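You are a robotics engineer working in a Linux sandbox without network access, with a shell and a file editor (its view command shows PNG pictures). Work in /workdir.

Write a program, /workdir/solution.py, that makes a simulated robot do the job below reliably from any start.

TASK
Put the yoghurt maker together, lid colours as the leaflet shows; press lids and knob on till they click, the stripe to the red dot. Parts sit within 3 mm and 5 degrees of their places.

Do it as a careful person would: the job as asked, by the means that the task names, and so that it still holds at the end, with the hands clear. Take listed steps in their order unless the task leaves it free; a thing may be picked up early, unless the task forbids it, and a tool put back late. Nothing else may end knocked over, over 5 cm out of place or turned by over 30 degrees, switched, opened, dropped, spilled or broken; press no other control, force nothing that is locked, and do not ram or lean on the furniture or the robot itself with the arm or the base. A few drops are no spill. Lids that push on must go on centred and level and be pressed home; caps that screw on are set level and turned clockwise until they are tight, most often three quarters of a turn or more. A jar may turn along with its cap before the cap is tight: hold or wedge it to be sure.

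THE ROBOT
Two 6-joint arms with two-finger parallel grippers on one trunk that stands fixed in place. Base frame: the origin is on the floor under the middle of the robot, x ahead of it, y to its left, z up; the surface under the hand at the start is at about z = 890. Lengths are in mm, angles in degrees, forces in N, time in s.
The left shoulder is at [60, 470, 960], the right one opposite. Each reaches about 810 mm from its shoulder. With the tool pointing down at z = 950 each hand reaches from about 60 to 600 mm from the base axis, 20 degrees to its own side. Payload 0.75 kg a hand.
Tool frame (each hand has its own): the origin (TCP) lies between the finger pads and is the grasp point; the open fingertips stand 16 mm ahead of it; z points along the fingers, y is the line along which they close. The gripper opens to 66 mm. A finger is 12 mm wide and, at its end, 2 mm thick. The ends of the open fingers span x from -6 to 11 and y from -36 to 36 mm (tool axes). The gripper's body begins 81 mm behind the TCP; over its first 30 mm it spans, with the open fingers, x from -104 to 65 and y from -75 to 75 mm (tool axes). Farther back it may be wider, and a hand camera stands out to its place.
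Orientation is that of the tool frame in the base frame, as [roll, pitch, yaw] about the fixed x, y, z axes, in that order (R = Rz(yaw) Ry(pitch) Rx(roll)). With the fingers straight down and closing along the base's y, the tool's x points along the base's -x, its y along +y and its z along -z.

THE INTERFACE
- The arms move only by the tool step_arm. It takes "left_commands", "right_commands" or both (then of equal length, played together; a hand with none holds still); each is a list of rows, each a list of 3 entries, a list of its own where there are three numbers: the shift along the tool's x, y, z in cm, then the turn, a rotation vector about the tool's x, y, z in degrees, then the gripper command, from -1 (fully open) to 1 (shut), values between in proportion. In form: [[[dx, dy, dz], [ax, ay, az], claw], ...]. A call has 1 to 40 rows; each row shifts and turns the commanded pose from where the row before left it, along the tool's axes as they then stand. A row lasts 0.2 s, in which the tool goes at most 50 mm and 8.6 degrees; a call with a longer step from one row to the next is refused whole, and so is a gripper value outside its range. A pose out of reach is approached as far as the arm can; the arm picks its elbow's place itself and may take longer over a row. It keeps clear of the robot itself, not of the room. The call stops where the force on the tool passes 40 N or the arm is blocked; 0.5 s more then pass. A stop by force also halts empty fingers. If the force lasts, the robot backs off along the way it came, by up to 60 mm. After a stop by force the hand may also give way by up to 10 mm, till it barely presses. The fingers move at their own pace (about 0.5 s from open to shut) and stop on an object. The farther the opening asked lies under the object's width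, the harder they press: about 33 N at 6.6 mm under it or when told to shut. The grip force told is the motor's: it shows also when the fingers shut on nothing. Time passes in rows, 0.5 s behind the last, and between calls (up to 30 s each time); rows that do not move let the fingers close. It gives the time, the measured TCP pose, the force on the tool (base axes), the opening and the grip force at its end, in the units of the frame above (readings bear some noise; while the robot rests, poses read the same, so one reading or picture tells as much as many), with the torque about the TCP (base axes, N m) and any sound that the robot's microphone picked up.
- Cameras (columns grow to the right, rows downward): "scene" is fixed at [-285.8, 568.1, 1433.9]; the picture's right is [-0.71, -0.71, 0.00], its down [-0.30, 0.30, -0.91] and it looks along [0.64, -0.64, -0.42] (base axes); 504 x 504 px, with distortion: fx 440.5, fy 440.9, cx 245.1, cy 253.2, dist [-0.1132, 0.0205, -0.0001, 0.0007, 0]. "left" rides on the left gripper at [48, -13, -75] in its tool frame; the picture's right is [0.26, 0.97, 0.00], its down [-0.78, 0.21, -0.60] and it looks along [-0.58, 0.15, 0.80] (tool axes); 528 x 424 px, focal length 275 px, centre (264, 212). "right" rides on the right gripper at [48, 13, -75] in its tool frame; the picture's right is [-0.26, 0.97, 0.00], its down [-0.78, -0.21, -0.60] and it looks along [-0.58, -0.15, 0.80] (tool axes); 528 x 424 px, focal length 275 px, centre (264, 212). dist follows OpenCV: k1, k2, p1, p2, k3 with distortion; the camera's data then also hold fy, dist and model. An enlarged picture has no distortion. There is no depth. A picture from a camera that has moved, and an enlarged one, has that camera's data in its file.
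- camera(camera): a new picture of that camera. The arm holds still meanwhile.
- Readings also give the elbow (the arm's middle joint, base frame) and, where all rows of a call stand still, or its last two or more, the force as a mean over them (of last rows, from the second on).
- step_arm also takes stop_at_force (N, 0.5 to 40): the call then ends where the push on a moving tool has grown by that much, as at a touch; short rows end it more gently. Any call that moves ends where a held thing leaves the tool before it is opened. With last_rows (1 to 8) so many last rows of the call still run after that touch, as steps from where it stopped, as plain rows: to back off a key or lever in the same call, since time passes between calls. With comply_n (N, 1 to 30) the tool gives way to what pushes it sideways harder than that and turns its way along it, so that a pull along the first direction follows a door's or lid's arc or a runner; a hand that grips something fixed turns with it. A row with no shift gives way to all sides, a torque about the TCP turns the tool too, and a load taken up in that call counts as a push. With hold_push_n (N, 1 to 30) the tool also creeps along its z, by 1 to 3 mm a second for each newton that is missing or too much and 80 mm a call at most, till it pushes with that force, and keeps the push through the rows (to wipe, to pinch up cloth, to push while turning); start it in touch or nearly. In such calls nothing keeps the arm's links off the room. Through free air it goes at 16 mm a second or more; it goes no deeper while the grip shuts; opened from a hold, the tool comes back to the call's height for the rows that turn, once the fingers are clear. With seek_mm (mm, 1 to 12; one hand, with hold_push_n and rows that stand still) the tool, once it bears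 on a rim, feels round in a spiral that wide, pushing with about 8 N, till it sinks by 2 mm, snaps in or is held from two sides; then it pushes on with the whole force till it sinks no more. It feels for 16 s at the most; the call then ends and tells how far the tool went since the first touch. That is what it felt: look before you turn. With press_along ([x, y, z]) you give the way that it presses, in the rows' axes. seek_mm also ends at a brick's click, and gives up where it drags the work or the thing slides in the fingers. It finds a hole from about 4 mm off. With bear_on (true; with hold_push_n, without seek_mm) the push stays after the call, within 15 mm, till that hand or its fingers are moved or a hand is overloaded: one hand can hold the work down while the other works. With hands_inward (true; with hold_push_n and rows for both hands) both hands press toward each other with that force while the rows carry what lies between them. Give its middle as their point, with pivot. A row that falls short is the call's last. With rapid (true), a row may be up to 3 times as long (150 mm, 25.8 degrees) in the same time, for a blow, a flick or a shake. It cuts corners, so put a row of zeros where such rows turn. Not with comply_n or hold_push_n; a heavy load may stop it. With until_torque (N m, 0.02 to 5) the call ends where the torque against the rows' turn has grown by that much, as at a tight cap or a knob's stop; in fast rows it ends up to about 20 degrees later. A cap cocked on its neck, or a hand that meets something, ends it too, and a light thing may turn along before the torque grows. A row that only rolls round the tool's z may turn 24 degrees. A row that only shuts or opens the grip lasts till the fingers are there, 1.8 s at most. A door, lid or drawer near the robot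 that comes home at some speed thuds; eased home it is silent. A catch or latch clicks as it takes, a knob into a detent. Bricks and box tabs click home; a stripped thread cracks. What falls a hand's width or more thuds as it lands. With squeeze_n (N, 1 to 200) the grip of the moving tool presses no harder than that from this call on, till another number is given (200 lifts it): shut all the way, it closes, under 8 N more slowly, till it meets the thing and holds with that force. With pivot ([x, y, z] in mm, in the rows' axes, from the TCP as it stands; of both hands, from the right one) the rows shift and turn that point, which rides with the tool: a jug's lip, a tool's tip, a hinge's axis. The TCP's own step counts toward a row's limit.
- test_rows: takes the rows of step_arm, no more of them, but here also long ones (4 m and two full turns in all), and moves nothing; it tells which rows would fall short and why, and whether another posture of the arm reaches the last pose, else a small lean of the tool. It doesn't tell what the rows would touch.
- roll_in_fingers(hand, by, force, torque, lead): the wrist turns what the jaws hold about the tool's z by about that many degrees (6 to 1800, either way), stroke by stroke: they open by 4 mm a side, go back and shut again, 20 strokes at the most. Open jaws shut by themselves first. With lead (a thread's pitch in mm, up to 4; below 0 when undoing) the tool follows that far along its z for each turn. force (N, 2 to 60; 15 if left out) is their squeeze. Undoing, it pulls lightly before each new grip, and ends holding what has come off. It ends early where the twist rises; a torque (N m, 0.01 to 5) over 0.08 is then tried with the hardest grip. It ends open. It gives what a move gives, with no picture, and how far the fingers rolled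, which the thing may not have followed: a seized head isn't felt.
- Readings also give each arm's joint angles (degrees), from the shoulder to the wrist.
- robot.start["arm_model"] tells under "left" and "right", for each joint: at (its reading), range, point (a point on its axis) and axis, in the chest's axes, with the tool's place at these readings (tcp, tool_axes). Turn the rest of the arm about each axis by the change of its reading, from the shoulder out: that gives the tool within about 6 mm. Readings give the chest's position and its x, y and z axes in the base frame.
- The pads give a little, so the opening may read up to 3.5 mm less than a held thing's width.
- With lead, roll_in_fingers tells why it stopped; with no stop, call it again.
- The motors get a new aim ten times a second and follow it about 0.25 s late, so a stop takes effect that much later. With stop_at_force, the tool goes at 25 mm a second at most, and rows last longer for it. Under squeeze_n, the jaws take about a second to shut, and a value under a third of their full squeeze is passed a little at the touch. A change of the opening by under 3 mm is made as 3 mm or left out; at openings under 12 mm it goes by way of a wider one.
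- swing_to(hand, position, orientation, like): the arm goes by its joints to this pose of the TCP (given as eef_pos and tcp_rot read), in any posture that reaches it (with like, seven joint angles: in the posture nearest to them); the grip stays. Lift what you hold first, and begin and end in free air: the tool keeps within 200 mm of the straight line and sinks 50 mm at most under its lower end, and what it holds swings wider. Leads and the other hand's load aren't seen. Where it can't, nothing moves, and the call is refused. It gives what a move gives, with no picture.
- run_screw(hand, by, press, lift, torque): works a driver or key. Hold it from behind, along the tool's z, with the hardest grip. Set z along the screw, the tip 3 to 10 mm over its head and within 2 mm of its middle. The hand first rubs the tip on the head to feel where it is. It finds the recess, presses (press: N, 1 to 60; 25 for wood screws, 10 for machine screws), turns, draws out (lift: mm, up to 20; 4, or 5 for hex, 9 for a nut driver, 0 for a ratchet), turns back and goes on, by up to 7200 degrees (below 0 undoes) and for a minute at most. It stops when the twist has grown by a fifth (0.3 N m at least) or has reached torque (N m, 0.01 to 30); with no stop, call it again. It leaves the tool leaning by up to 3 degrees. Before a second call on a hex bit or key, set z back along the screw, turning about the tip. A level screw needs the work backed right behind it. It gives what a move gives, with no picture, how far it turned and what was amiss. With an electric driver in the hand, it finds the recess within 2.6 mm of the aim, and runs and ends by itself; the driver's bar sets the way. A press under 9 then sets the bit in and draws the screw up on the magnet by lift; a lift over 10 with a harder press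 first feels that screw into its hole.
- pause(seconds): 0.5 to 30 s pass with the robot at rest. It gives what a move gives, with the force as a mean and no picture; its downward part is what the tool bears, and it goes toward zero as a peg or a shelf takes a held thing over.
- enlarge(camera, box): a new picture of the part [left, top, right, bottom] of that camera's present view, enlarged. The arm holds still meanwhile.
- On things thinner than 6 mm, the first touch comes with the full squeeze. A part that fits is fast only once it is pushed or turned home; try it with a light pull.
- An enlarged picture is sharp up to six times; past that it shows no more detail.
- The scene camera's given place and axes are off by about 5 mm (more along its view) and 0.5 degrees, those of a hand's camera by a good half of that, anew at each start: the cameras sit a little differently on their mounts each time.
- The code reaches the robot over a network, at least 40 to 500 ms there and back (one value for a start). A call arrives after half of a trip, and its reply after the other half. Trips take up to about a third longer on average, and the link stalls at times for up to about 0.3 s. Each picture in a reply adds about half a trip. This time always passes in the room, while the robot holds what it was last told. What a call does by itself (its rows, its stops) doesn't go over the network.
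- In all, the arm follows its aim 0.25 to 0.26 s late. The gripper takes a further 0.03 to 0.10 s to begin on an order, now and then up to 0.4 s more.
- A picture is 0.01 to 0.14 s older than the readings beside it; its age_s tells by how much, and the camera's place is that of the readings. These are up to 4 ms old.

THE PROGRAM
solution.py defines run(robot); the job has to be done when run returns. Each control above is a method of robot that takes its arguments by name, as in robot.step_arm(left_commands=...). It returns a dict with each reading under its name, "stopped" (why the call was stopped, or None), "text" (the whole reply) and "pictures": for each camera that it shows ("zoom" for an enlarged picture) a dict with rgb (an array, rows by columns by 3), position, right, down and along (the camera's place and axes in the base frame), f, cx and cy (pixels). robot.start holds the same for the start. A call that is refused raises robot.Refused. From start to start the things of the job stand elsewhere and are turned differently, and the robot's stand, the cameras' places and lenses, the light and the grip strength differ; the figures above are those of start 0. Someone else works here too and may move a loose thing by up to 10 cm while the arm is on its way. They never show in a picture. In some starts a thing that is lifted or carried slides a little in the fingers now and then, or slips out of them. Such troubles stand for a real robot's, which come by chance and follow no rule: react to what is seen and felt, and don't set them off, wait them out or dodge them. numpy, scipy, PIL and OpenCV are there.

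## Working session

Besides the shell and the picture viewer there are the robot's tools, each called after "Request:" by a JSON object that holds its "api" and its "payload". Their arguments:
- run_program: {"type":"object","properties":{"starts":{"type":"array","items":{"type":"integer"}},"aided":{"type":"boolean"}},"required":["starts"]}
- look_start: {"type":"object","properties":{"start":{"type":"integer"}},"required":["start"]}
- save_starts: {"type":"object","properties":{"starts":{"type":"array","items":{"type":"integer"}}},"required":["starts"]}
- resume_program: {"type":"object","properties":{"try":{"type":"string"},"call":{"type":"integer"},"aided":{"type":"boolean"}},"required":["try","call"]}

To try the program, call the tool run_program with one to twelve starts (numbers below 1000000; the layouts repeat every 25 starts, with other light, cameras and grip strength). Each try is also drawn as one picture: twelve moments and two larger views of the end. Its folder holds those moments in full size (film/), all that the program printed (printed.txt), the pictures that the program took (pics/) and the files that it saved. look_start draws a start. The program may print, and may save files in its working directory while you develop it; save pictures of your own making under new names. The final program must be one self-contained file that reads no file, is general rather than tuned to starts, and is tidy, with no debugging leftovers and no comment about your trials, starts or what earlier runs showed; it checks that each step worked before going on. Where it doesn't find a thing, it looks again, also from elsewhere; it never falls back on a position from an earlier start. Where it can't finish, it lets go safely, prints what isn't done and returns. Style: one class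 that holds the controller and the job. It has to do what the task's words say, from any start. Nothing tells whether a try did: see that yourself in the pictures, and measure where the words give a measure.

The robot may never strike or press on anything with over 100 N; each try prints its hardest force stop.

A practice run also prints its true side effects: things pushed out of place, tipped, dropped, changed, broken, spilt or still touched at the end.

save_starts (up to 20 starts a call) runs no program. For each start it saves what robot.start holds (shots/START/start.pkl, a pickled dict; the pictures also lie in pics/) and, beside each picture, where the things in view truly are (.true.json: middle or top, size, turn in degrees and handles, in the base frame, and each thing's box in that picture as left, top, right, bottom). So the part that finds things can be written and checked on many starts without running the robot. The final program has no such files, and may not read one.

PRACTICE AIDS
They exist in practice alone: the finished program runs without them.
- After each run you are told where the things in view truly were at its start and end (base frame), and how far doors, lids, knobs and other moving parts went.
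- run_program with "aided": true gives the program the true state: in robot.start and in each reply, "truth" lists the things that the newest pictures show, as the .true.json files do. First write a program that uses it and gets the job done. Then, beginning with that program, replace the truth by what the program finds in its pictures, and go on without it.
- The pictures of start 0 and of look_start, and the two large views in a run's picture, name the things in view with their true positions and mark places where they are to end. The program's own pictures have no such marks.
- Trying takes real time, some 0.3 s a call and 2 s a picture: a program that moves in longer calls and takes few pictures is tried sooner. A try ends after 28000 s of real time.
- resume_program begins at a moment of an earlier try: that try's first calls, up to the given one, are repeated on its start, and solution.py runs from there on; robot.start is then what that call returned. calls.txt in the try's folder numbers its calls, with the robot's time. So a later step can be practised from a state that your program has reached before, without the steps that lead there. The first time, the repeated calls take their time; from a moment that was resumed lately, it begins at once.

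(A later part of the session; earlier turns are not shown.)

```bash
cd /workdir && sed -n 1,560p src/c_job.py
```

```text
class YoghurtMaker:
    """The controller of both arms and the job. A step that goes wrong raises RuntimeError."""

    def __init__(self, robot):
        self.robot = robot
        self.right, self.left = self.new_arm('right', 1), self.new_arm('left', -1)
        self.contents = [WELL] * len(WELLS)     # the top part in each well
        self.spots = WELLS.copy()               # where in the base each jar stands
        self.plan = None                        # the colour of the lid for each well
        self.laid = None                        # the lid that lies loose on a jar
        self.last_owner = self.right            # the arm on whose side a lid was last looked for
        self.knob_on = self.cover_on = False
        self.clicked = False                    # whether a click was heard in the present step

    def new_arm(self, name, side):
        start = self.robot.start
        given, chest = start['arm_model'][name], np.array(start['chest position'])
        model = Record(joints=np.array(given['at'])[JOINTS], limits=np.array(given['range'])[JOINTS],
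                       points=np.array(given['point'])[JOINTS] + chest, axes=unit(np.array(given['axis'])[JOINTS]),
                       place=given['tcp'] + chest, tool=nearest_rotation(np.array(given['tool_axes']).T))
        arm = Record(name=name, side=side, model=model, shoulder=model.points[1], offsets=np.zeros(6),
                     extra_lag=np.zeros((2, 6)), opening=OPEN, held=None, base=None, sightings=[], lenses=[],
                     parts={}, vacated=[], middle=None, surveys=0, unconfirmed=[], failed_grasps=[])
        self.read(arm, start)
        self.anchor(arm)
        place, axes = arm.command
        picture = start['pictures'][name]
        arm.mount = arm.lens = (np.array([48.3, 12.8 * side, -74.9]), axes.T @ self.axes_of(picture))
        arm.bias = place + axes @ arm.mount[0] - picture['position']
        return arm

    # Readings and motion. arm.joints are the true angles, arm.aim the commanded readings.

    def read(self, arm, reply):
        axes = Rotation.from_euler('xyz', reply[arm.name + '_tcp_rot'], degrees=True).as_matrix()
        arm.angles, arm.width = reply[arm.name + '_joint angles'], reply[arm.name + '_grip_width']
        place = np.array(reply[arm.name + '_eef_pos'])
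        arm.joints = joints_for(arm.model, place, axes, np.array(arm.angles)[JOINTS])[0] + arm.offsets

    def where(self, arm, point=PAD, joints=None):
        """The place of a point of the tool."""
        place, axes, _ = kinematics(arm.model, arm.joints if joints is None else joints)
        return place + axes @ point

    def tool_axes(self, arm):
        return kinematics(arm.model, arm.joints)[1]

    def play(self, arm, aims):
        """Sends the arm through these aims, one for each row."""
        for first in range(0, len(aims), 40):
            rows = []
            for arm.aim in aims[first:first + 40]:
                # The robot takes two decimals; what is rounded off goes into the next row.
                (place, axes), goal = arm.command, kinematics(arm.model, arm.aim)
                shift, spin = (axes.T @ (goal[0] - place) / 10).round(2), turn_of(axes.T @ goal[1]).round(2)
                arm.command = place + axes @ shift * 10, axes @ turn(spin)
                rows.append([shift.tolist(), spin.tolist(), 1 - 2 * arm.opening / OPEN])
            reply = self.robot.step_arm(**{arm.name + '_commands': rows})
            self.read(arm, reply)
            self.clicked |= any(line.startswith('heard') and ('snap' in line or 'click' in line)
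                                for line in reply['text'].splitlines())
            if reply['stopped'] or any('out of reach' in key for key in reply):
                self.anchor(arm)
                raise RuntimeError(f"the {arm.name} arm stopped: {reply['stopped'] or 'out of reach'}")

    def anchor(self, arm):
        """The robot goes on from about where the arm stands, at the start and after a stop."""
        arm.aim = arm.joints - arm.offsets
        arm.command = kinematics(arm.model, arm.aim)[:2]
        arm.command_known = False

    def take_over(self, arm):
        """In free air: gives the robot the commanded pose outright, so that it is known exactly."""
        place, axes = arm.command
        with suppress(self.robot.Refused):
            reply = self.robot.swing_to(hand=arm.name, position=place.tolist(), like=arm.angles,
                                        orientation=Rotation.from_matrix(axes).as_euler('xyz', degrees=True).tolist())
            self.read(arm, reply)
            arm.command_known = not reply['stopped']

    def lag(self, arm, joints, way):
        """How far the aim must lead each joint to move it that way against friction and weight."""
        stretch = (apart(self.where(arm, PAD, joints), arm.shoulder) - 330) / 360
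        forward = np.array([0.13, 0.1 - 0.55 * stretch, 0.0, 0.17, 0.13, 0.17]) + arm.extra_lag[1]
        backward = -np.array([0.12, 1.25 + 1.85 * stretch, 0.84, 0.05, 0.3, 0.1]) + arm.extra_lag[0]
        return np.where(way > 0, forward, np.where(way < 0, backward, (forward + backward) / 2))

    def give(self, arm, joints, force):
        """How far the aims must lead the joints for the tool to exert a force."""
        return kinematics(arm.model, joints)[2][:3].T @ force / 1000 / STIFFNESS

    def ramp(self, arm, start, end, speed):
        """Aims that lead smoothly from one to another, at up to so many mm a row."""
        poses = [kinematics(arm.model, start + share * (end - start)) for share in np.linspace(0, 1, 7)]
        count = max(max(np.linalg.norm(a[0] - b[0]) / speed, np.linalg.norm(turn_of(a[1].T @ b[1])) / 7.5)
                    for a, b in zip(poses, poses[1:]))
        shares = (1 - np.cos(np.linspace(0, np.pi, int(count * 6 * np.pi / 2) + 2)[1:])) / 2
        return [start + share * (end - start) for share in shares]

    def glide(self, arm, goal, speed=40, free=True, force=np.zeros(3)):
        """Moves the joints straight to the goal. In free air it learns how much they lag."""
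        way = goal - arm.joints
        way[np.abs(way) < 0.02] = 0
        start, end = (joints - arm.offsets + self.lag(arm, joints, way) + self.give(arm, joints, force)
                      for joints in (arm.joints, goal))
        self.play(arm, self.ramp(arm, arm.aim, start, 40) + self.ramp(arm, start, end, speed) + [end] * 2)
        if free and arm.command_known:
            surprise = np.clip(arm.aim + arm.offsets - arm.joints - self.lag(arm, arm.joints, way), -0.6, 0.6)
            arm.extra_lag[(way > 0).astype(int), range(6)] += [0.15, 0.3, 0.2, 0.08, 0.08, 0.08] * surprise * (way != 0)

    def relax(self, arm):
        """Takes the strain out of the joints."""
        self.play(arm, self.ramp(arm, arm.aim, arm.joints - arm.offsets + self.lag(arm, arm.joints, np.zeros(6)), 15))

    def grip(self, arm, opening):
        arm.opening = opening
        self.play(arm, [arm.aim] * 4)

    def posture(self, arm, place, up, point=PAD, azimuth=None):
        """Joint angles that bring a point of the tool to a place, or None beyond easy reach."""
        radial = bearing(place - arm.shoulder)
        azimuth = radial + 12 * arm.side if azimuth is None else azimuth
        axes = attitude(azimuth, up)
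        seed = [arm.side * radial, 10, 90, 0, 60, wrap(arm.side * (180 + radial - azimuth))]
        joints, miss = joints_for(arm.model, place - axes @ point, axes, seed)
        readings, (lowest, highest) = joints - arm.offsets, arm.model.limits.T
        inside = (readings > lowest + 2) & (readings < highest - 2)
        return joints if miss < 0.5 and joints[2] > 28 and inside.all() else None

    def least_tilt(self, arm, places, most, azimuth=None):
        """The least tilt of the tool at which the arm reaches all these places, or None.

        The azimuth, if one is given, holds for the first place alone.
        """
        for tilt in range(34, most + 1, 2):
            if all(self.posture(arm, place + 10 * heading(bearing(place - arm.shoulder)), tilted(tilt), PAD,
                                azimuth if place is places[0] else None) is not None for place in places):
                return tilt
        return None

    def swung(self, arm, joints, z, point=PAD):
        """The posture in which the shoulder alone has brought a point of the tool to the level z."""
        for _ in range(4):
            place = self.where(arm, point, joints)
            joints = joints + SHOULDER * np.degrees((place[2] - z) / apart(place, arm.shoulder))
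        return joints

    def raised(self, arm, joints, z):
        """The posture straight above or below this one with the pads at the level z."""
        place, axes, _ = kinematics(arm.model, joints)
        result, miss = joints_for(arm.model, place + UP * (z - (place + axes @ PAD)[2]), axes, joints)
        fits = miss < 0.5 and result[2] > 24 and abs(result[5] - arm.offsets[5]) < 173
        return result if fits else self.swung(arm, joints, z)

    def carry_level(self, arm):
        """The pads' level at which hand and load clear everything; a jar may slide down on the way."""
        if not arm.held:
            return CLEAR + 14
        kind = arm.held.kind
        return CLEAR + max(kind.height - kind.hold + 8 * (kind is JAR), 14)

    def rise(self, arm, z=None):
        z = self.carry_level(arm) if z is None else z
        if self.where(arm)[2] < z - 6:
            self.glide(arm, self.raised(arm, arm.joints, z), 30)
        if not arm.command_known:
            self.take_over(arm)

    def travel(self, arm, goal):
        """Goes to a posture, over everything on the table."""
        if goal is None:
            raise RuntimeError(f'the place is beyond the reach of the {arm.name} arm')
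        level, place = self.carry_level(arm), self.where(arm, PAD, goal)
        if apart(place, self.where(arm)) > 20 or abs(goal[5] - arm.joints[5]) > 20:
            self.rise(arm)
            if place[2] < level - 6:
                self.glide(arm, self.raised(arm, goal, level))
        self.glide(arm, goal, 40 if place[2] > level - 6 else 25)

    def hover(self, arm, place, up, height, point=PAD, azimuth=None, tolerance=0.6):
        """Stands so high over a place that the shoulder alone will bring the point down on it."""
        goal = self.posture(arm, place, up, point, azimuth)
        if goal is None or np.abs(self.swung(arm, arm.joints, place[2], point) - goal).max() > 3:
            self.travel(arm, None if goal is None else self.swung(arm, goal, place[2] + height, point))
        for _ in range(6):
            # The wrist sticks and slips, so the large joints make up for its small errors.
            steady = np.abs(goal - arm.joints)[3:] < 0.9
            joints = np.r_[goal[:3], np.where(steady, arm.joints[3:], goal[3:])]
            landing = self.where(arm, point, self.swung(arm, arm.joints, place[2], point))
            if steady.all() and apart(landing, place) < tolerance:
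                break
            for _ in range(3):
                jacobian = kinematics(arm.model, joints)[2][:3, :3]
                joints[:3] += np.degrees(np.linalg.solve(jacobian, place - self.where(arm, point, joints)))
            joints = self.swung(arm, joints, place[2] + height, point)
            if abs(joints[1] - arm.joints[1]) < 0.25:
                joints[1] = arm.joints[1]
            self.glide(arm, joints, 8)

    def lower(self, arm, z, point=PAD, tries=2):
        """Brings a point of the tool down to the level z; tells by how much it stays above it."""
        for _ in range(tries):
            self.glide(arm, self.swung(arm, arm.joints, z, point), 6, free=False)
            if self.where(arm, point)[2] < z + 1:
                break
        return self.where(arm, point)[2] - z

    def lift(self, arm, by):
        self.glide(arm, self.swung(arm, arm.joints, self.where(arm)[2] + by), 15, free=False)

    def press(self, arm, forces):
        """Presses straight down with each force in turn till something clicks."""
        rest = arm.aim
        with suppress(RuntimeError):
            for force in forces:
                aim = rest + self.give(arm, arm.joints, -force * UP)
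                self.play(arm, self.ramp(arm, arm.aim, aim, 8) + [aim] * 2)
                if self.clicked:
                    break
        self.play(arm, self.ramp(arm, arm.aim, rest, 20))

    def outpost(self, arm, azimuth, radius, z, tilt):
        """The posture at a bearing, counted toward the robot's middle, and a distance from the shoulder."""
        return self.posture(arm, at(arm.shoulder + radius * heading(arm.side * azimuth), z), tilted(tilt))

    def park(self, arm):
        goal = self.outpost(arm, 8, 330, CLEAR + 80, 30)
        if np.abs(goal - arm.joints).max() > 4:
            self.travel(arm, goal)

    # Seeing.

    @staticmethod
    def axes_of(picture):
        return nearest_rotation(np.array([picture['right'], picture['down'], picture['along']]).T)

    def look(self, arm):
        picture = self.robot.camera(camera=arm.name)['pictures'][arm.name]
        axes = self.axes_of(picture) @ arm.mount[1].T
        place = picture['position'] + arm.bias - axes @ arm.mount[0]
        readings = joints_for(arm.model, place, axes, arm.joints - arm.offsets)[0]
        arm.joints = readings + arm.offsets
        view = Record(rgb=picture['rgb'], f=picture['f'], centre=np.array([picture['cx'], picture['cy']]) - 0.5,
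                      gradients=gradients(picture['rgb']), readings=readings)
        return self.posed(arm, view)

    def posed(self, arm, view):
        """Gives a view its camera's true pose and masks what the hand and its load hide."""
        place, axes, _ = kinematics(arm.model, view.readings + arm.offsets)
        view.place, view.axes = place + axes @ arm.lens[0], axes @ arm.lens[1]
        hulls = [corners @ axes.T + place for corners in finger_corners(arm.width)]
        view.clear = view.beside_fingers = masked(view, hulls, 4)
        if arm.held:
            kind, top = arm.held.kind, place + axes @ arm.held.top
            depth = 15 if kind is COVER else kind.height
            body = np.vstack([circle(top, kind.radius, z, 16) for z in (top[2], top[2] - depth)])
            view.clear = masked(view, hulls + [body[:, :3]], 4)
        return view

    def find_lens(self, arm, view):
        """Finds from the open fingers' outline where the camera truly sits on the hand."""
        place, axes = arm.mount
        own = Record(**{**vars(view), 'place': place, 'axes': axes, 'clear': masked(view, [], 0)})
        fit = fit_outline(own, finger_outline(arm.width), place, [3, 3, 3, 0.3, 0.3, 0.3], reach=10)
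        if fit.score > 0.6:
            arm.lenses.append(np.r_[place - fit.turn.T @ fit.shift, turn_of(fit.turn.T)])
            lens = np.median(arm.lenses, 0)
            arm.lens = lens[:3], turn(lens[3:]) @ axes

    def fit_base(self, view, base, spread, least=0.45):
< truncated lines 273-285 >
...t_base(view, arm.base, [3, 3, 4 * upright, 0, 0, 0.1], 0.3 if self.knob_on else 0.42)
        return seen if seen and apart(seen.centre, arm.base.centre) < (7 if upright else 3.5) else None

    def calibrate(self, arm):
        """Finds the joints' offsets that make all sightings of the base agree and lie level."""
        stands = list({id(s.base): s.base for s in arm.sightings}.values())

        def misses(x):
            first = arm.sightings[0].readings
            drift = self.where(arm, PAD, first + x[:6]) - self.where(arm, PAD, first)
            rows = [x[:6] / 2.5, drift / 8]
            for s in arm.sightings:
                stand = x[6:].reshape(-1, 3)[[b is s.base for b in stands].index(True)]
                place, axes, _ = kinematics(arm.model, s.readings + x[:6])
                centre = place + axes @ (arm.lens[0] + arm.lens[1] @ s.centre)
                rows += [(centre - at(stand, WELL_TOP)) / 0.5,
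                         turn_of(axes @ arm.lens[1] @ s.axes @ turn([0, 0, -stand[2]])) / 0.25]
            return np.concatenate(rows)

        guess = np.concatenate([arm.offsets] + [[*b.centre[:2], b.yaw] for b in stands])
        x = least_squares(misses, guess, loss='soft_l1', f_scale=2.0).x
        arm.joints, arm.offsets = arm.joints + x[:6] - arm.offsets, x[:6]
        for base, stand in zip(stands, x[6:].reshape(-1, 3)):
            base.centre, base.yaw = at(stand, WELL_TOP), stand[2]

    def sight_base(self, arm):
        """Looks for the base from where the arm stands; an empty one also serves to calibrate."""
        view = self.look(arm)
        empty = self.contents[0] is WELL and not arm.held
        if empty and len(arm.lenses) < 5:
            self.find_lens(arm, view)
            self.posed(arm, view)
        rough = len(arm.sightings) < 2
        spread = [10, 10, 15, 5, 5, 5] if rough else [4, 4, 3, 0.7, 0.7, 2] if empty else [4, 4, 0, 0, 0, 2]
        seen = arm.base and self.fit_base(view, arm.base, spread)
        elsewhere = self.fit_base(view, search_base(view, self.contents, arm.base.yaw if arm.base else 0), spread)
        moved = not seen or not rough and apart(seen.centre, arm.base.centre) > 4
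        if elsewhere and (not seen or elsewhere.score > seen.score + 0.08):
            seen, moved = elsewhere, True
        if not seen:
            return False
        # The wells look alike every 60 degrees; the red dot tells where the panel is.
        redness = [redness_of_dot(view, Record(centre=seen.centre, yaw=seen.yaw + 60 * k)) for k in range(6)]
        sixths = 60 * np.argmax(redness) if empty and max(redness) > 0.4 else 0
        if moved or sixths or not empty:
            arm.base = Record(centre=at(seen.centre, WELL_TOP), yaw=wrap(seen.yaw + sixths))
        if empty:
            arm.sightings.append(Record(readings=view.readings, base=arm.base,
                                        centre=view.axes.T @ (seen.centre - view.place),
                                        axes=view.axes.T @ seen.axes @ turn([0, 0, sixths])))
            self.calibrate(arm)
        return True

    def find_base(self, arm):
        """Looks for the base from one place after another."""
        for azimuth, radius, tilt in ((42, 570, 46), (48, 480, 36), (34, 600, 56), (52, 580, 50), (30, 480, 40)):
            self.travel(arm, self.outpost(arm, azimuth, radius, CLEAR + 80, tilt))
            if self.sight_base(arm):
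                return
        raise RuntimeError('the base is not in sight')

    def study_base(self, arm, stations):
        """Looks at the base from nearby. A station is a bearing, a distance, a height and a tilt."""
        for aside, beyond, height, tilt in stations:
            offset = arm.base.centre - arm.shoulder
            azimuth, radius = arm.side * bearing(offset) + aside, np.hypot(*offset[:2]) + beyond
            postures = (self.outpost(arm, azimuth, radius - back, CLEAR + height, tilt) for back in range(0, 300, 15))
            self.travel(arm, next((p for p in postures if p is not None), None))
            if not self.sight_base(arm):
                self.find_base(arm)

    def refind_base(self, arm):
        self.find_base(arm)
        self.study_base(arm, ((0, -20, 60, 35),))

    def read_leaflet(self):
        arm, readings = self.right, []
        for azimuth, radius, tilt in ((20, 520, 75), (29, 520, 75), (12, 520, 75), (24, 560, 80), (38, 540, 78),
                                      (16, 470, 72), (32, 470, 72), (5, 520, 78), (47, 540, 78)):
            self.travel(arm, self.outpost(arm, azimuth, radius, CLEAR + 110, tilt))
            plan = read_plan(self.robot.enlarge(camera=arm.name, box=[132, 0, 396, 212])['pictures']['zoom']['rgb'])
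            if plan in readings:
                readings = [plan]
                break
            readings += [plan] if plan else []
        if len(readings) != 1:
            raise RuntimeError('the leaflet could not be read')
        self.plan = readings[0]

    def survey(self, arm):
        """Notes the loose parts on the arm's side. Each survey looks from somewhat other places."""
        stations = ((32, 340, 35), (6, 330, 35), (4, 470, 38), (28, 480, 38), (22, 580, 46), (4, 630, 52))
        if arm is self.left:
            stations = ((42, 400, 35), (22, 330, 35), (14, 470, 40), (29, 510, 40))
        aside, beyond = ((0, 0), (-9, -40), (8, -20))[arm.surveys % 3]
        arm.surveys += 1
        views = []
        for azimuth, radius, tilt in stations:
            self.travel(arm, self.outpost(arm, azimuth + aside, radius + beyond, CLEAR + 80, tilt))
            views.append(self.look(arm))
        grid = level_grid((295, -680 if arm is self.right else -120), (620, 800))
        from_base = np.linalg.norm(grid - arm.base.centre[:2], axis=2) - BASE_RADIUS

        def candidates(name, kind, least, others=()):
            z, yaws = TRAY + kind.height, np.zeros(grid.shape[:2])
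            if kind is LYING:
                votes, yaws = lying_votes(views, grid, z - JAR.radius)
            else:
                votes = top_votes(views, grid, z, kind)
            for part in arm.unconfirmed:
                votes -= 0.15 * (part.kind is kind) * (np.linalg.norm(grid - part.top[:2], axis=2) < 20)
            tops = [(at(grid[i], z), i) for i in peaks(votes * (from_base > kind.bulk - 10), least, 22)]
            return [Record(name=name, kind=kind, top=top, yaw=yaws[i], well=None) for top, i in tops
                    if all(apart(top, other.top) > 0.7 * (kind.bulk + other.kind.bulk) for other in others)]

        arm.parts = {}
        for lid in candidates(None, LID, 0.55):
            lid.name = lid_colour(views, lid.top)
            arm.parts.setdefault(lid.name, [lid])
        if arm is self.left:
            arm.parts['cover'] = candidates('cover', COVER, 0.5, self.loose(arm))[:1]
        else:
            arm.parts['knob'] = candidates('knob', KNOB, 0.5, self.loose(arm))[:1]
            missing = sum(kind is WELL for kind in self.contents)
            arm.parts['jar'] = jars = candidates('jar', JAR, 0.25, self.loose(arm))[:missing]
            if len(jars) < missing:
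                jars += candidates('jar', LYING, 0.3, self.loose(arm))[:missing - len(jars)]
        if arm.middle is None and self.loose(arm):
            arm.middle = np.mean([part.top for part in self.loose(arm)], 0)

    @staticmethod
    def loose(arm):
        return [part for parts in arm.parts.values() for part in parts]

    def measure(self, view, part, within):
        """Finds a part near its noted place and notes where it is. Tells whether it was found."""
        kind = part.kind
        border = within + 50
        grid = level_grid(part.top[:2] - border, (2 * border, 2 * border))
        near = np.linalg.norm(grid - part.top[:2], axis=2) < within
        if kind is LYING:
            votes, yaws = lying_votes([view], grid, part.top[2] - JAR.radius)
            for i in peaks(votes * near, kind.clearly, 12):
                part.top = at(grid[i], part.top[2])
                part.yaw = mouth_bearing(view, part.top - JAR.radius * UP, yaws[i])
                return True
            return False
        votes = top_votes([view], grid, part.top[2], kind)
        for i in peaks(votes * near, 0.15, 12)[:3]:
            top = at(grid[i], part.top[2])
            fit = fit_part(view, kind, *(stripe_of(view, top) if kind is KNOB else (top, 0)), (-4, 0, 4, 8), [3])[0]
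            # Glass has faint edges, so for a jar the votes count as well.
            clear = max(fit.score, votes[i] if kind is JAR else 0) > kind.clearly
            if clear and fit.seen > 0.5 and (kind is not LID or lid_colour([view], fit.top) == part.name):
                part.top, part.yaw = fit.top, fit.yaw
                return True
        return False

    @staticmethod
    def holds(arm):
        return arm.held and arm.width > 3

    def measure_load(self, arm, view):
        """Notes where the held part now sits in the fingers; tells how far it has slid sideways."""
        held = arm.held
        place, axes, _ = kinematics(arm.model, arm.joints)
        top = place + axes @ held.top
        fits = fit_part(view, held.kind, top, bearing(-axes[:, 0]), range(-5, 21, 5), (3, 10), view.beside_fingers)
        fits = [fit for fit in fits if fit.score > 0.3 and abs((fit.top - place) @ axes[:, 1]) < 2.5]
        if not self.holds(arm):
            raise RuntimeError('the part has left the fingers')
        if not fits or abs(arm.width - held.kind.width) > 6:
            self.set_aside(arm)
            raise RuntimeError('the part sat badly in the fingers')
        held.top = axes.T @ (fits[0].top - place)
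        self.posed(arm, view)
        return apart(fits[0].top, top)

    # Picking and placing.

    def noted(self, arm, name):
        """The loose parts of that name on the arm's side; it looks again where it knows of none."""
        if not arm.parts.get(name):
            self.survey(arm)
        if not arm.parts.get(name):
            arm.unconfirmed = []
            raise RuntimeError(f'no {name} is in sight')
        return arm.parts[name]

    def roomiest(self, arm, place, opening, attitudes):
        """Of the attitudes (up, azimuth): the first that gives the hand room at a place, else the best."""
        base = arm.base
        things = [(*base.centre[:2], BASE_RADIUS, WELL_TOP), (*on_base(base, SHAFT, 0)[:2], 52, PANEL)]
        things += [(*on_base(base, xy, 0)[:2], LID.bulk, top_in_base(kind)) for xy, kind in zip(WELLS, self.contents)]
        things += [(*part.top[:2], part.kind.bulk, part.top[2] - 20 * (part.kind is COVER)) for part in self.loose(arm)]
        things = np.array([thing for thing in things if apart(thing, place) > 15])
        best, most = None, -np.inf
        for up, azimuth in attitudes:
            room = min(least_gap(place + (hand_points(opening) - PAD) @ attitude(azimuth, up).T, things), ROOM)
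            room -= 3 * sum(apart(place, spot) < 30 and abs(wrap(azimuth - tried)) < 20
                            for spot, tried in arm.failed_grasps)
            if room > most:
                best, most = (up, azimuth), room
            if room == ROOM:
                break
        if best is None:
            raise RuntimeError(f'the place is beyond the reach of the {arm.name} arm')
        return best

    def grasp(self, arm, part, goal):
        """The hand's upward direction and azimuth for taking a part and bringing it to the goal."""
        place, radial = part.top - part.kind.hold * UP, bearing(part.top - arm.shoulder)
        azimuths = [radial + arm.side * aside for aside in (*range(12, 100, 12), *range(-12, -100, -12))]
        if part.kind is LID and part.well is None:
            # Fingers that close across the tray's corners keep clear of its rim.
            azimuths = [arm.side * azimuth for azimuth in (45, 35, 55, 25, 65)] + azimuths
        tilts = (self.least_tilt(arm, [place, goal], 44 if part.kind is LID else 62, azimuth) for azimuth in azimuths)
        attitudes = ((tilted(tilt), azimuth) for tilt, azimuth in zip(tilts, azimuths) if tilt is not None)
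        return self.roomiest(arm, place, part.kind.opening, attitudes)

    def sight(self, arm, part, up, azimuth, height, within):
        """Goes so high over a part and finds it from there; tells how far it is from its noted place."""
        place = part.top - part.kind.hold * UP
        goal = self.posture(arm, place, up, PAD, azimuth)
        self.travel(arm, None if goal is None else self.swung(arm, goal, place[2] + height))
        if not self.measure(self.look(arm), part, within):
            arm.unconfirmed.append(part)
            arm.parts = {}
            raise RuntimeError('the part is not where it was seen')
        return apart(part.top, place)

    def seize(self, arm, part, up, azimuth):
        """Comes down on a part and shuts the fingers on it."""
        kind = part.kind
        place = part.top - kind.hold * UP
        if arm.opening != kind.opening:
            self.grip(arm, kind.opening)
        self.hover(arm, place, up, kind.hold + 14, PAD, azimuth, 0.5 if kind is KNOB else 1.0)
        # A fingertip that comes to rest on the tray's rim is still low enough beside a lid.
        above = self.lower(arm, place[2])
        if above < (4 if kind is KNOB or kind is WELL else 6):
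            if above > 2:
                self.relax(arm)
            self.grip(arm, 0)
        if abs(arm.width - kind.width) > 3 or arm.opening != 0:
            arm.failed_grasps.append((place, azimuth))
            arm.parts = {}
            raise RuntimeError('the fingers did not shut on the part')

    def pick(self, arm, part, up, azimuth):
        kind = part.kind
        arm.opening = OPEN if kind is KNOB else kind.opening
        if self.sight(arm, part, up, azimuth, 55, 45) > 12:
            raise RuntimeError('the part had moved')
        self.sight(arm, part, up, azimuth, kind.hold + 14, 12)
        self.seize(arm, part, up, azimuth)
        place, axes, _ = kinematics(arm.model, arm.joints)
        if part.top[2] < TRAY + kind.height + 12:
            arm.vacated.append(Record(kind=kind, place=at(part.top, TRAY)))
        self.take_up(arm, part, axes.T @ (part.top - place) * [1, 0, 1], axes[2])

    def take_up(self, arm, part, top, up):
        """Lifts the part in the fingers, whose top and upward direction are given in the tool frame."""
        arm.held = Record(kind=part.kind, part=part, top=top, up=up)
        for parts in arm.parts.values():
            parts[:] = [other for other in parts if other is not part]
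        self.lift(arm, 20)
        self.rise(arm)

    def foot(self, arm):
        """The middle of the held part's underside, in the tool frame."""
        return arm.held.top - arm.held.kind.height * arm.held.up

    def carry_over(self, arm, spot, z, azimuth=None):
        """Brings the load to the base and looks where a spot of the base is; gives that place."""
        place = on_base(arm.base, spot, z)
```

```bash
cd /workdir && sed -n 560,925p src/c_job.py; sed -n 1,30p src/b_find.py; sed -n 90,118p src/b_find.py; sed -n 200,216p src/b_find.py
```

```text
        place = on_base(arm.base, spot, z)
        radial = bearing(place - arm.shoulder)
        for back, aside in ((10, -30), (0, 30)) if arm.held.kind is KNOB else ((55, 0), (75, 25), (35, -30)):
            station = at(place - back * heading(radial) + aside * heading(radial + 90), self.carry_level(arm) + 5)
            self.travel(arm, self.posture(arm, station, arm.held.up, PAD, azimuth))
            view = self.look(arm)
            self.measure_load(arm, view)
            seen = self.confirm_base(arm, view)
            if seen:
                return on_base(seen, spot, z + seen.centre[2] - WELL_TOP)
        self.refind_base(arm)
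        raise RuntimeError('the base had moved')

    def land(self, arm, place, depth, tolerance, azimuth=None):
        """Lets the load down through a place till it comes down true; tells whether it did."""
        aim, blocked = place, 0
        for _ in range(7):
            self.hover(arm, aim, arm.held.up, 12, self.foot(arm), azimuth, min(0.6, tolerance / 2))
            if self.measure_load(arm, self.look(arm)) < 0.9:
                above = self.lower(arm, place[2] - depth, self.foot(arm))
                miss = at(self.where(arm, self.foot(arm)) - place, 0)
                if above < 7 and np.linalg.norm(miss) < tolerance:
                    return True
                self.lift(arm, 12 + depth - above)
                if above < 7:
                    # A part of each miss comes again the next time.
                    aim = aim - 0.4 * np.clip(miss, -2, 2)
                else:
                    blocked += 1
                if blocked == 3:
                    break
        return False

    def release(self, arm):
        """Lets the load go and gives its record."""
        held, arm.held = arm.held, None
        held.part.top = self.where(arm, held.top)
        self.grip(arm, held.kind.opening)
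        self.lift(arm, max(25, (held.top - PAD) @ held.up + 8))
        return held.part

    def vacancy(self, arm, kind):
        """Of the free places where such parts stood, the one nearest to the middle of the tray."""
        def rank(spot):
            taken = any(apart(spot.place, part.top) < kind.bulk + part.kind.bulk + 3 for part in self.loose(arm))
            return taken, spot.kind is KNOB and kind is not KNOB, apart(spot.place, arm.middle)
        fitting = [spot for spot in arm.vacated if (spot.kind is COVER) == (kind is COVER)]
        return min(fitting, key=rank).place

    def set_aside(self, arm, turned=0):
        """Puts the load down on the tray, with the hand turned about so far, to be taken afresh."""
        held, place = arm.held, self.vacancy(arm, arm.held.kind)
        radial = bearing(place - arm.shoulder)
        azimuths = (radial + turned + arm.side * way * aside for aside in range(12, 180, 12) for way in (1, -1))
        attitudes = ((held.up, azimuth) for azimuth in azimuths
                     if self.posture(arm, place, held.up, self.foot(arm), azimuth) is not None)
        _, azimuth = self.roomiest(arm, place + (PAD - self.foot(arm)) @ held.up * UP, held.kind.opening, attitudes)
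        self.rise(arm)
        self.hover(arm, place + 6 * UP, held.up, 12, self.foot(arm), azimuth, 1.5)
        self.lower(arm, TRAY, self.foot(arm), 1)
        part = self.release(arm)
        part.top, part.well = at(part.top, TRAY + held.kind.height), None
        arm.parts.setdefault(part.name, []).insert(0, part)

    def turn_up(self, arm, jar):
        """Stands a lying jar up or, where the hand cannot lean over its mouth, lays it down mouth first."""
        place = jar.top - jar.kind.hold * UP
        arm.opening = OPEN
        for within in (45, 12):
            tilt = self.least_tilt(arm, [place + 50 * UP], 62)
            self.sight(arm, jar, tilted(tilt or 62), None, 50, within)
            place = jar.top - jar.kind.hold * UP
        mouth = heading(jar.yaw)
        choices = [turn(roll * mouth) @ attitude(jar.yaw, tilted(-lean)) * [flip, flip, 1]
                   for lean in (45, 35, 15, -5, -25, -45) for roll in (0, 15, -15, 30, -30) for flip in (1, -1)]
        attitudes = ((axes[2], bearing(axes[:, 0])) for axes in choices
                     if self.posture(arm, place, axes[2], PAD, bearing(axes[:, 0])) is not None)
        up, azimuth = self.roomiest(arm, place, OPEN, attitudes)
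        self.seize(arm, jar, up, azimuth)
        mouth = unit(mouth @ attitude(azimuth, up) * [1, 0, 1])
        if mouth[2] < -0.5:
            jar.kind, up = JAR, mouth
        else:
            up = np.sign(mouth[0]) * np.array([mouth[2], 0, -mouth[0]])
        self.take_up(arm, jar, PAD + up * jar.kind.height / 2, up)
        self.set_aside(arm, 180 * (mouth[0] < 0 if jar.kind is JAR else mouth[0] > 0))

    def inspect(self, arm, part, within):
        """Looks from above for a part in the base; gives its place in the base's axes."""
        self.rise(arm, part.top[2] + 40)
        view = self.look(arm)
        seen = self.confirm_base(arm, view)
        if not seen or not self.measure(view, part, within):
            return None
        return (turn([0, 0, -seen.yaw]) @ (part.top - seen.centre))[:2]

    # The steps of the job.

    def prepare_right(self):
        self.park(self.right)
        self.find_base(self.right)
        self.study_base(self.right, ((0, -20, 20, 35), (5, -60, 30, 24), (-5, 10, 40, 48)))

    def prepare_left(self):
        self.park(self.right)
        self.park(self.left)
        self.find_base(self.left)
        self.study_base(self.left, ((0, -40, 30, 44), (5, -110, 30, 32), (-4, -20, 60, 58)))
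        self.survey(self.left)
        self.park(self.left)

    def base_is_near(self):
        centre = self.right.base.centre
        return apart(centre, self.right.shoulder) < 608 and apart(centre, self.left.shoulder) < 708

    def fetch_base(self):
        """Slides the empty base forward, where need be, till the arms reach all of it."""
        arm = self.right
        if self.base_is_near():
            return
        if arm.held:
            self.set_aside(arm)
        self.study_base(arm, ((0, -20, 20, 35),))
        x, y, _ = arm.base.centre
        goal_y = np.clip(-60, y - 25, y + 25)
        goal_x = min(a.shoulder[0] + np.sqrt(reach ** 2 - (goal_y - a.shoulder[1]) ** 2)
                     for a, reach in ((arm, 590), (self.left, 690)))
        goal = at((min(x, goal_x), goal_y), WELL_TOP)
        ring = Record(kind=WELL, top=arm.base.centre)
        tilt = self.least_tilt(arm, [ring.top], 46)
        if tilt is None:
            raise RuntimeError('the base is out of reach')
        azimuth = max(bearing(place - arm.shoulder) for place in (ring.top, goal, at((x, goal_y), 0))) + 12
        for height in (55, 18):
            self.sight(arm, ring, tilted(tilt), azimuth, height, 8)
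        self.seize(arm, ring, tilted(tilt), azimuth)
        z = self.where(arm)[2]
        for stop in (at((x - min(20, x - goal[0]), goal_y), z), at(goal, z)):
            pull = 12 * unit(at(stop - self.where(arm), 0))
            self.glide(arm, self.posture(arm, stop, tilted(tilt), PAD, azimuth), 10, free=False, force=pull)
            self.relax(arm)
        arm.base = Record(centre=at(self.where(arm), WELL_TOP), yaw=arm.base.yaw)
        self.grip(arm, OPEN)
        self.lift(arm, 25)
        self.study_base(arm, ((0, -20, 20, 35), (-4, 10, 40, 46)))
        if not self.base_is_near():
            raise RuntimeError('the base is still too far away')

    def seat_jar(self, well):
        arm = self.right
        if self.contents[0] is WELL:
            self.fetch_base()
        if not arm.held:
            jar = min(self.noted(arm, 'jar'), key=lambda part: (part.kind is LYING, apart(part.top, arm.shoulder)))
            for _ in range(4):
                if jar.kind is LYING:
                    self.turn_up(arm, jar)
            if jar.kind is LYING:
                raise RuntimeError('the jar still lies on its side')
            goal = on_base(arm.base, WELLS[well], JAR_TOP + 15)
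            self.pick(arm, jar, *self.grasp(arm, jar, goal))
            if arm.held.up[0] > tilted(41)[0]:
                # A hand that leans so far sees too little of the base, so it takes the jar afresh nearby.
                self.set_aside(arm)
                self.pick(arm, jar, *self.grasp(arm, jar, goal))
        if not self.land(arm, self.carry_over(arm, WELLS[well], FLOOR + 7), 11, 3.0):
            self.set_aside(arm)
            raise RuntimeError('the jar did not go into its well')
        jar = self.release(arm)
        self.contents[well] = JAR
        spot = self.inspect(arm, jar, 15)
        if spot is None or apart(spot, WELLS[well]) > 3 or jar.top[2] > JAR_TOP + 5:
            self.contents[well] = WELL
            self.pick(arm, jar, self.tool_axes(arm)[2], bearing(self.tool_axes(arm)[:, 0]))
            self.set_aside(arm)
            raise RuntimeError('the jar did not sit in its well')
        self.spots[well] = spot

    def owner(self, colour):
        """The arm that holds a lid or has it on its side. They look again where neither knows of it."""
        arms = (self.right, self.left)
        for surveyor in [None] + sorted(arms, key=lambda arm: arm is not self.last_owner):
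            if surveyor:
                self.park(self.other(surveyor))
                self.survey(surveyor)
            for arm in arms:
                if arm.held or arm.parts.get(colour):
                    self.last_owner = arm
                    return arm
        raise RuntimeError('the lid is not in sight')

    def other(self, arm):
        return self.left if arm is self.right else self.right

    def lay_lid(self, arm, colour, well):
        """Lays a lid loosely on a jar and leaves it to the right arm."""
        if not arm.held:
            lid = self.laid or arm.parts[colour][0]
            self.pick(arm, lid, *self.grasp(arm, lid, on_base(arm.base, WELLS[well], JAR_TOP + 20)))
            self.laid = None
        if not self.land(arm, self.carry_over(arm, self.spots[well], JAR_TOP), 1, 1.0):
            raise RuntimeError('the lid did not come down on the middle of its jar')
        self.laid = self.release(arm)
        self.laid.well, self.laid.pressed, self.laid.unseen = well, False, False

    def hand_over(self, colour, well):
        """The left arm lays a lid on its jar, or on a nearer open one for the right arm to take."""
        left = self.left
        self.park(self.right)
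        tops = [on_base(left.base, xy, JAR_TOP + 20) for xy in WELLS]
        if self.least_tilt(left, [tops[well]], 40) is None:
            well = min((i for i, kind in enumerate(self.contents) if kind is JAR),
                       key=lambda i: apart(tops[i], left.shoulder))
        self.lay_lid(left, colour, well)

    def check_lid(self):
        """Looks at the lid that lies loose on a jar; one that lies askew is set aside."""
        arm, lid = self.right, self.laid
        self.park(self.left)
        lid.top = on_base(arm.base, self.spots[lid.well], LID_TOP)
        up, azimuth = self.grasp(arm, lid, lid.top + 20 * UP)
        self.hover(arm, lid.top, up, 40, PAD, azimuth, 10)
        spot = self.inspect(arm, lid, 25)
        if spot is None:
            self.refind_base(arm)
            if lid.unseen:
                self.laid = None
            lid.unseen = True
            raise RuntimeError('the lid is not seen on its jar')
        if lid.pressed or apart(spot, self.spots[lid.well]) + max(lid.top[2] - LID_TOP + 1, 0) > 5:
            self.pick(arm, lid, up, azimuth)
            self.laid = None
            self.set_aside(arm)
            raise RuntimeError('the lid lay askew')
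        return up

    def fit_lid(self, well):
        right, colour = self.right, self.plan[well]
        if not self.laid and self.owner(colour) is self.left:
            self.hand_over(colour, well)
        if self.laid and self.laid.well != well:
            self.check_lid()
        if not self.laid or self.laid.well != well:
            self.park(self.left)
            self.lay_lid(right, colour, well)
        if not self.clicked:
            up = self.check_lid()
            self.grip(right, 0)
            self.hover(right, self.laid.top, up, 12, TIP, tolerance=1.0)
            self.lower(right, LID_TOP - 2, TIP, 1)
            self.laid.pressed = True
            self.press(right, (20, 26))
            self.lift(right, 30)
            self.grip(right, OPEN)
        if not self.clicked:
            raise RuntimeError('the lid did not click')
        self.contents[well], self.laid = LID, None

    def fit_knob(self):
        arm = self.right
        self.park(self.left)
        if not arm.held:
            knob = self.noted(arm, 'knob')[0]
            self.sight(arm, knob, tilted(34), None, 60, 45)
            # The camera's side of the hand goes over the end of the bar that has no stripe.
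            radial = bearing(knob.top - arm.shoulder)
            self.pick(arm, knob, tilted(0), radial + 180 + np.clip(wrap(knob.yaw - radial), -168, 168))
        azimuth = arm.base.yaw + 180
        entry = self.carry_over(arm, SHAFT, PANEL + 8, azimuth)
        # Close over the shaft the knob hides it, but the lettering round it stays in sight.
        from_afar = self.look(arm)
        self.hover(arm, entry, arm.held.up, 12, self.foot(arm), azimuth)
        entry += drift_of_print(from_afar, self.look(arm), entry - 8 * UP, arm.base.yaw)
        for aside in ((0, 0), (1.5, 0), (-1.5, 0), (0, 1.5), (0, -1.5)):
            if self.land(arm, entry + at(aside, 0), 3, 0.9, azimuth):
                self.press(arm, (18, 26))
                if self.clicked:
                    break
                self.lift(arm, 14)
        else:
            self.set_aside(arm)
            raise RuntimeError('the knob did not click')
        knob = self.release(arm)
        spot = self.inspect(arm, knob, 15)
        # The click counts unless the picture speaks against it.
        self.knob_on = spot is None or apart(spot, SHAFT) < 8 and abs(wrap(knob.yaw - arm.base.yaw)) < 5

    def fit_cover(self):
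        arm = self.left
        self.park(self.right)
        if not arm.held:
            cover = self.noted(arm, 'cover')[0]
            self.pick(arm, cover, *self.grasp(arm, cover, at(arm.base.centre, CLEAR + COVER.height - COVER.hold)))
        if not self.land(arm, self.carry_over(arm, WELLS[0], FLOOR + 8), 9, 3.0):
            raise RuntimeError('the cover did not go down')
        cover = self.release(arm)
        spot = self.inspect(arm, cover, 20)
        if spot is None or apart(spot, WELLS[0]) > 3.5:
            arm.parts['cover'] = [cover]
            raise RuntimeError('the cover does not sit on the base')
        self.cover_on = True

    def recover(self):
        """After a setback: opens hands that hold nothing and lifts them clear."""
        for arm in (self.right, self.left):
            if arm.held and not self.holds(arm):
                arm.held, arm.parts = None, {}
            if not arm.held and arm.opening == 0:
                self.relax(arm)
                self.grip(arm, OPEN)
            self.rise(arm)
            if not arm.held and arm.opening != OPEN:
                self.grip(arm, OPEN)

    def attempt(self, what, step, *arguments):
        """Does a step, and does it again after a setback."""
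        self.clicked = False
        for _ in range(8):
            try:
                return step(*arguments)
            except RuntimeError as setback:
                print(f'{what}: {setback}')
                with suppress(RuntimeError):
                    self.recover()
        raise RuntimeError(f'gave up on {what}')

    def far_first(self, arm):
        """The wells in the order of work: the middle one, then the others toward the arm."""
        return [0] + sorted(range(1, 7), key=lambda i: -apart(on_base(arm.base, WELLS[i], 0), arm.shoulder))

    def assemble(self):
        self.attempt('finding the base', self.prepare_right)
        self.attempt('drawing the base near', self.fetch_base)
        self.attempt('finding the base', self.prepare_left)
        self.attempt('reading the leaflet', self.read_leaflet)
        for well in self.far_first(self.right):
            self.attempt(f'jar {well}', self.seat_jar, well)
        for well in self.far_first(self.left):
            self.attempt(f'the {self.plan[well]} lid', self.fit_lid, well)
        self.attempt('the knob', self.fit_knob)
        self.attempt('the cover', self.fit_cover)

    def undone(self):
        jars, lids = (sum(kind is top for kind in self.contents) for top in (WELL, JAR))
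        missing = {f'{jars} of the jars': jars, f'{jars + lids} of the lids': jars + lids,
                   'the knob': not self.knob_on, 'the cover': not self.cover_on}
        return [what for what, count in missing.items() if count]

    def work(self):
        """Does the job; in any case it ends with empty hands that stand clear."""
        try:
            self.assemble()
        except (RuntimeError, self.robot.Refused) as failure:
            print(failure)
        for arm in (self.right, self.left):
            with suppress(RuntimeError, self.robot.Refused):
                if arm.held:
                    self.set_aside(arm)
                self.park(arm)
        print('Not fitted: ' + ', '.join(self.undone()) if self.undone() else 'The yoghurt maker is put together.')


def run(robot):
    YoghurtMaker(robot).work()


def peaks(field, least, spacing):
    """The places of a field's local maxima, highest first."""
    field = field.astype(np.float32)
    highest = cv2.dilate(field, np.ones((2 * spacing + 1,) * 2))
    return sorted(map(tuple, np.argwhere((field == highest) & (field > least))), key=lambda i: -field[i])


def steepness(view, grid, z):
    """For each place of the grid at the level z: from 0 to 1, how steeply the view looks down on it."""
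    return np.clip(1.4 - np.linalg.norm(grid - view.place[:2], axis=2) / (view.place[2] - z), 0, 1)


def top_votes(views, grid, z, kind):
    """For each place of the grid: the evidence in all views of a part whose top lies at z."""
    z -= kind.edges[0][1]
    total, weight = 0.0, 0.25
    for view in views:
        votes, seen = ring_votes(view, grid, z, kind.rim)
        if kind.rim[0][1]:
            votes = votes + 0.5 * ring_votes(view, grid, z, [(radius, 0) for radius, _ in kind.rim])[0]
        steep = steepness(view, grid, z)
        total = total + steep * cv2.GaussianBlur(cv2.dilate(votes, np.ones((3, 3))), (0, 0), 1.2)
        weight = weight + steep * seen
    return total / weight


def tint(view, points):
    """How green the view is at these points. Glass is greener than the tray and the table."""
    return np.vstack([segment(a, b, int(apart(a, b)), -1) for a, b in zip(corners, corners[1:] + corners[:1])])


def part_outline(kind, top):
    return np.vstack([circle(top, radius, top[2] - depth, 48, bright) for radius, depth, bright in kind.edges])


def knob_outline(top, yaw, place):
    """The stripe and the disc's contour of a knob as seen from the place."""
    upper, lower = np.split(part_outline(KNOB, top), 2)
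    disc = np.vstack([upper[facing(upper, place) < 0], lower[facing(lower, place) >= 0]])
    sight = place - disc[:, :3]
    over_bar = (disc[:, :3] + sight * (top[2] - disc[:, 2:3]) / sight[:, 2:] - top) @ turn([0, 0, yaw])
    disc = disc[(np.abs(over_bar[:, :2]) > [17, 7]).any(1)]
    return np.vstack([disc, placed(rectangle(*STRIPE, 1.25), turn([0, 0, yaw]), top)])


def fit_part(view, kind, top, yaw, depths, reaches, mask=None):
    """Fits of a part's outline, begun at several depths along the line of sight; the clearest first."""
    fits = []
    for depth, reach in itertools.product(depths, reaches):
        start = top + depth * unit(top - view.place)
        outline = knob_outline(start, yaw, view.place) if kind is KNOB else part_outline(kind, start)
        fit = fit_outline(view, outline, start, [3, 3, 3, 0, 0, 8 * (kind is KNOB)], reach, mask)
        fit.top, fit.yaw = start + fit.shift, yaw + turn_of(fit.turn)[2]
        fits.append(fit)
    return sorted(fits, key=lambda fit: -fit.score)


    return turn([0, 0, yaw])[:, :2] @ drift * (match.max() > 0.4)


def stripe_of(view, top):
    """The top and yaw of a knob that is seen about there, from its white stripe."""
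    grid = level_grid((-20, -20), (40, 40), 0.5)
    light = sample(view.rgb, project(view, top + raised_grid(grid, 0))).mean(-1)
    ridge = cv2.GaussianBlur(cv2.morphologyEx(light, cv2.MORPH_TOPHAT, np.ones((9, 9))), (0, 0), 1.6)
    brightest = (ridge * (np.linalg.norm(grid, axis=2) < 16)).argmax()
    _, patches = cv2.connectedComponents((ridge >= 0.6 * ridge.flat[brightest]).astype(np.uint8))
    stripe = grid[patches == patches.flat[brightest]]
    middle = stripe.mean(0)
    along = np.linalg.svd(stripe - middle, full_matrices=False)[2][0]
    along *= np.copysign(1, along @ middle)
    return top + at(middle - np.mean(STRIPE) * along, 0), bearing(along)
```

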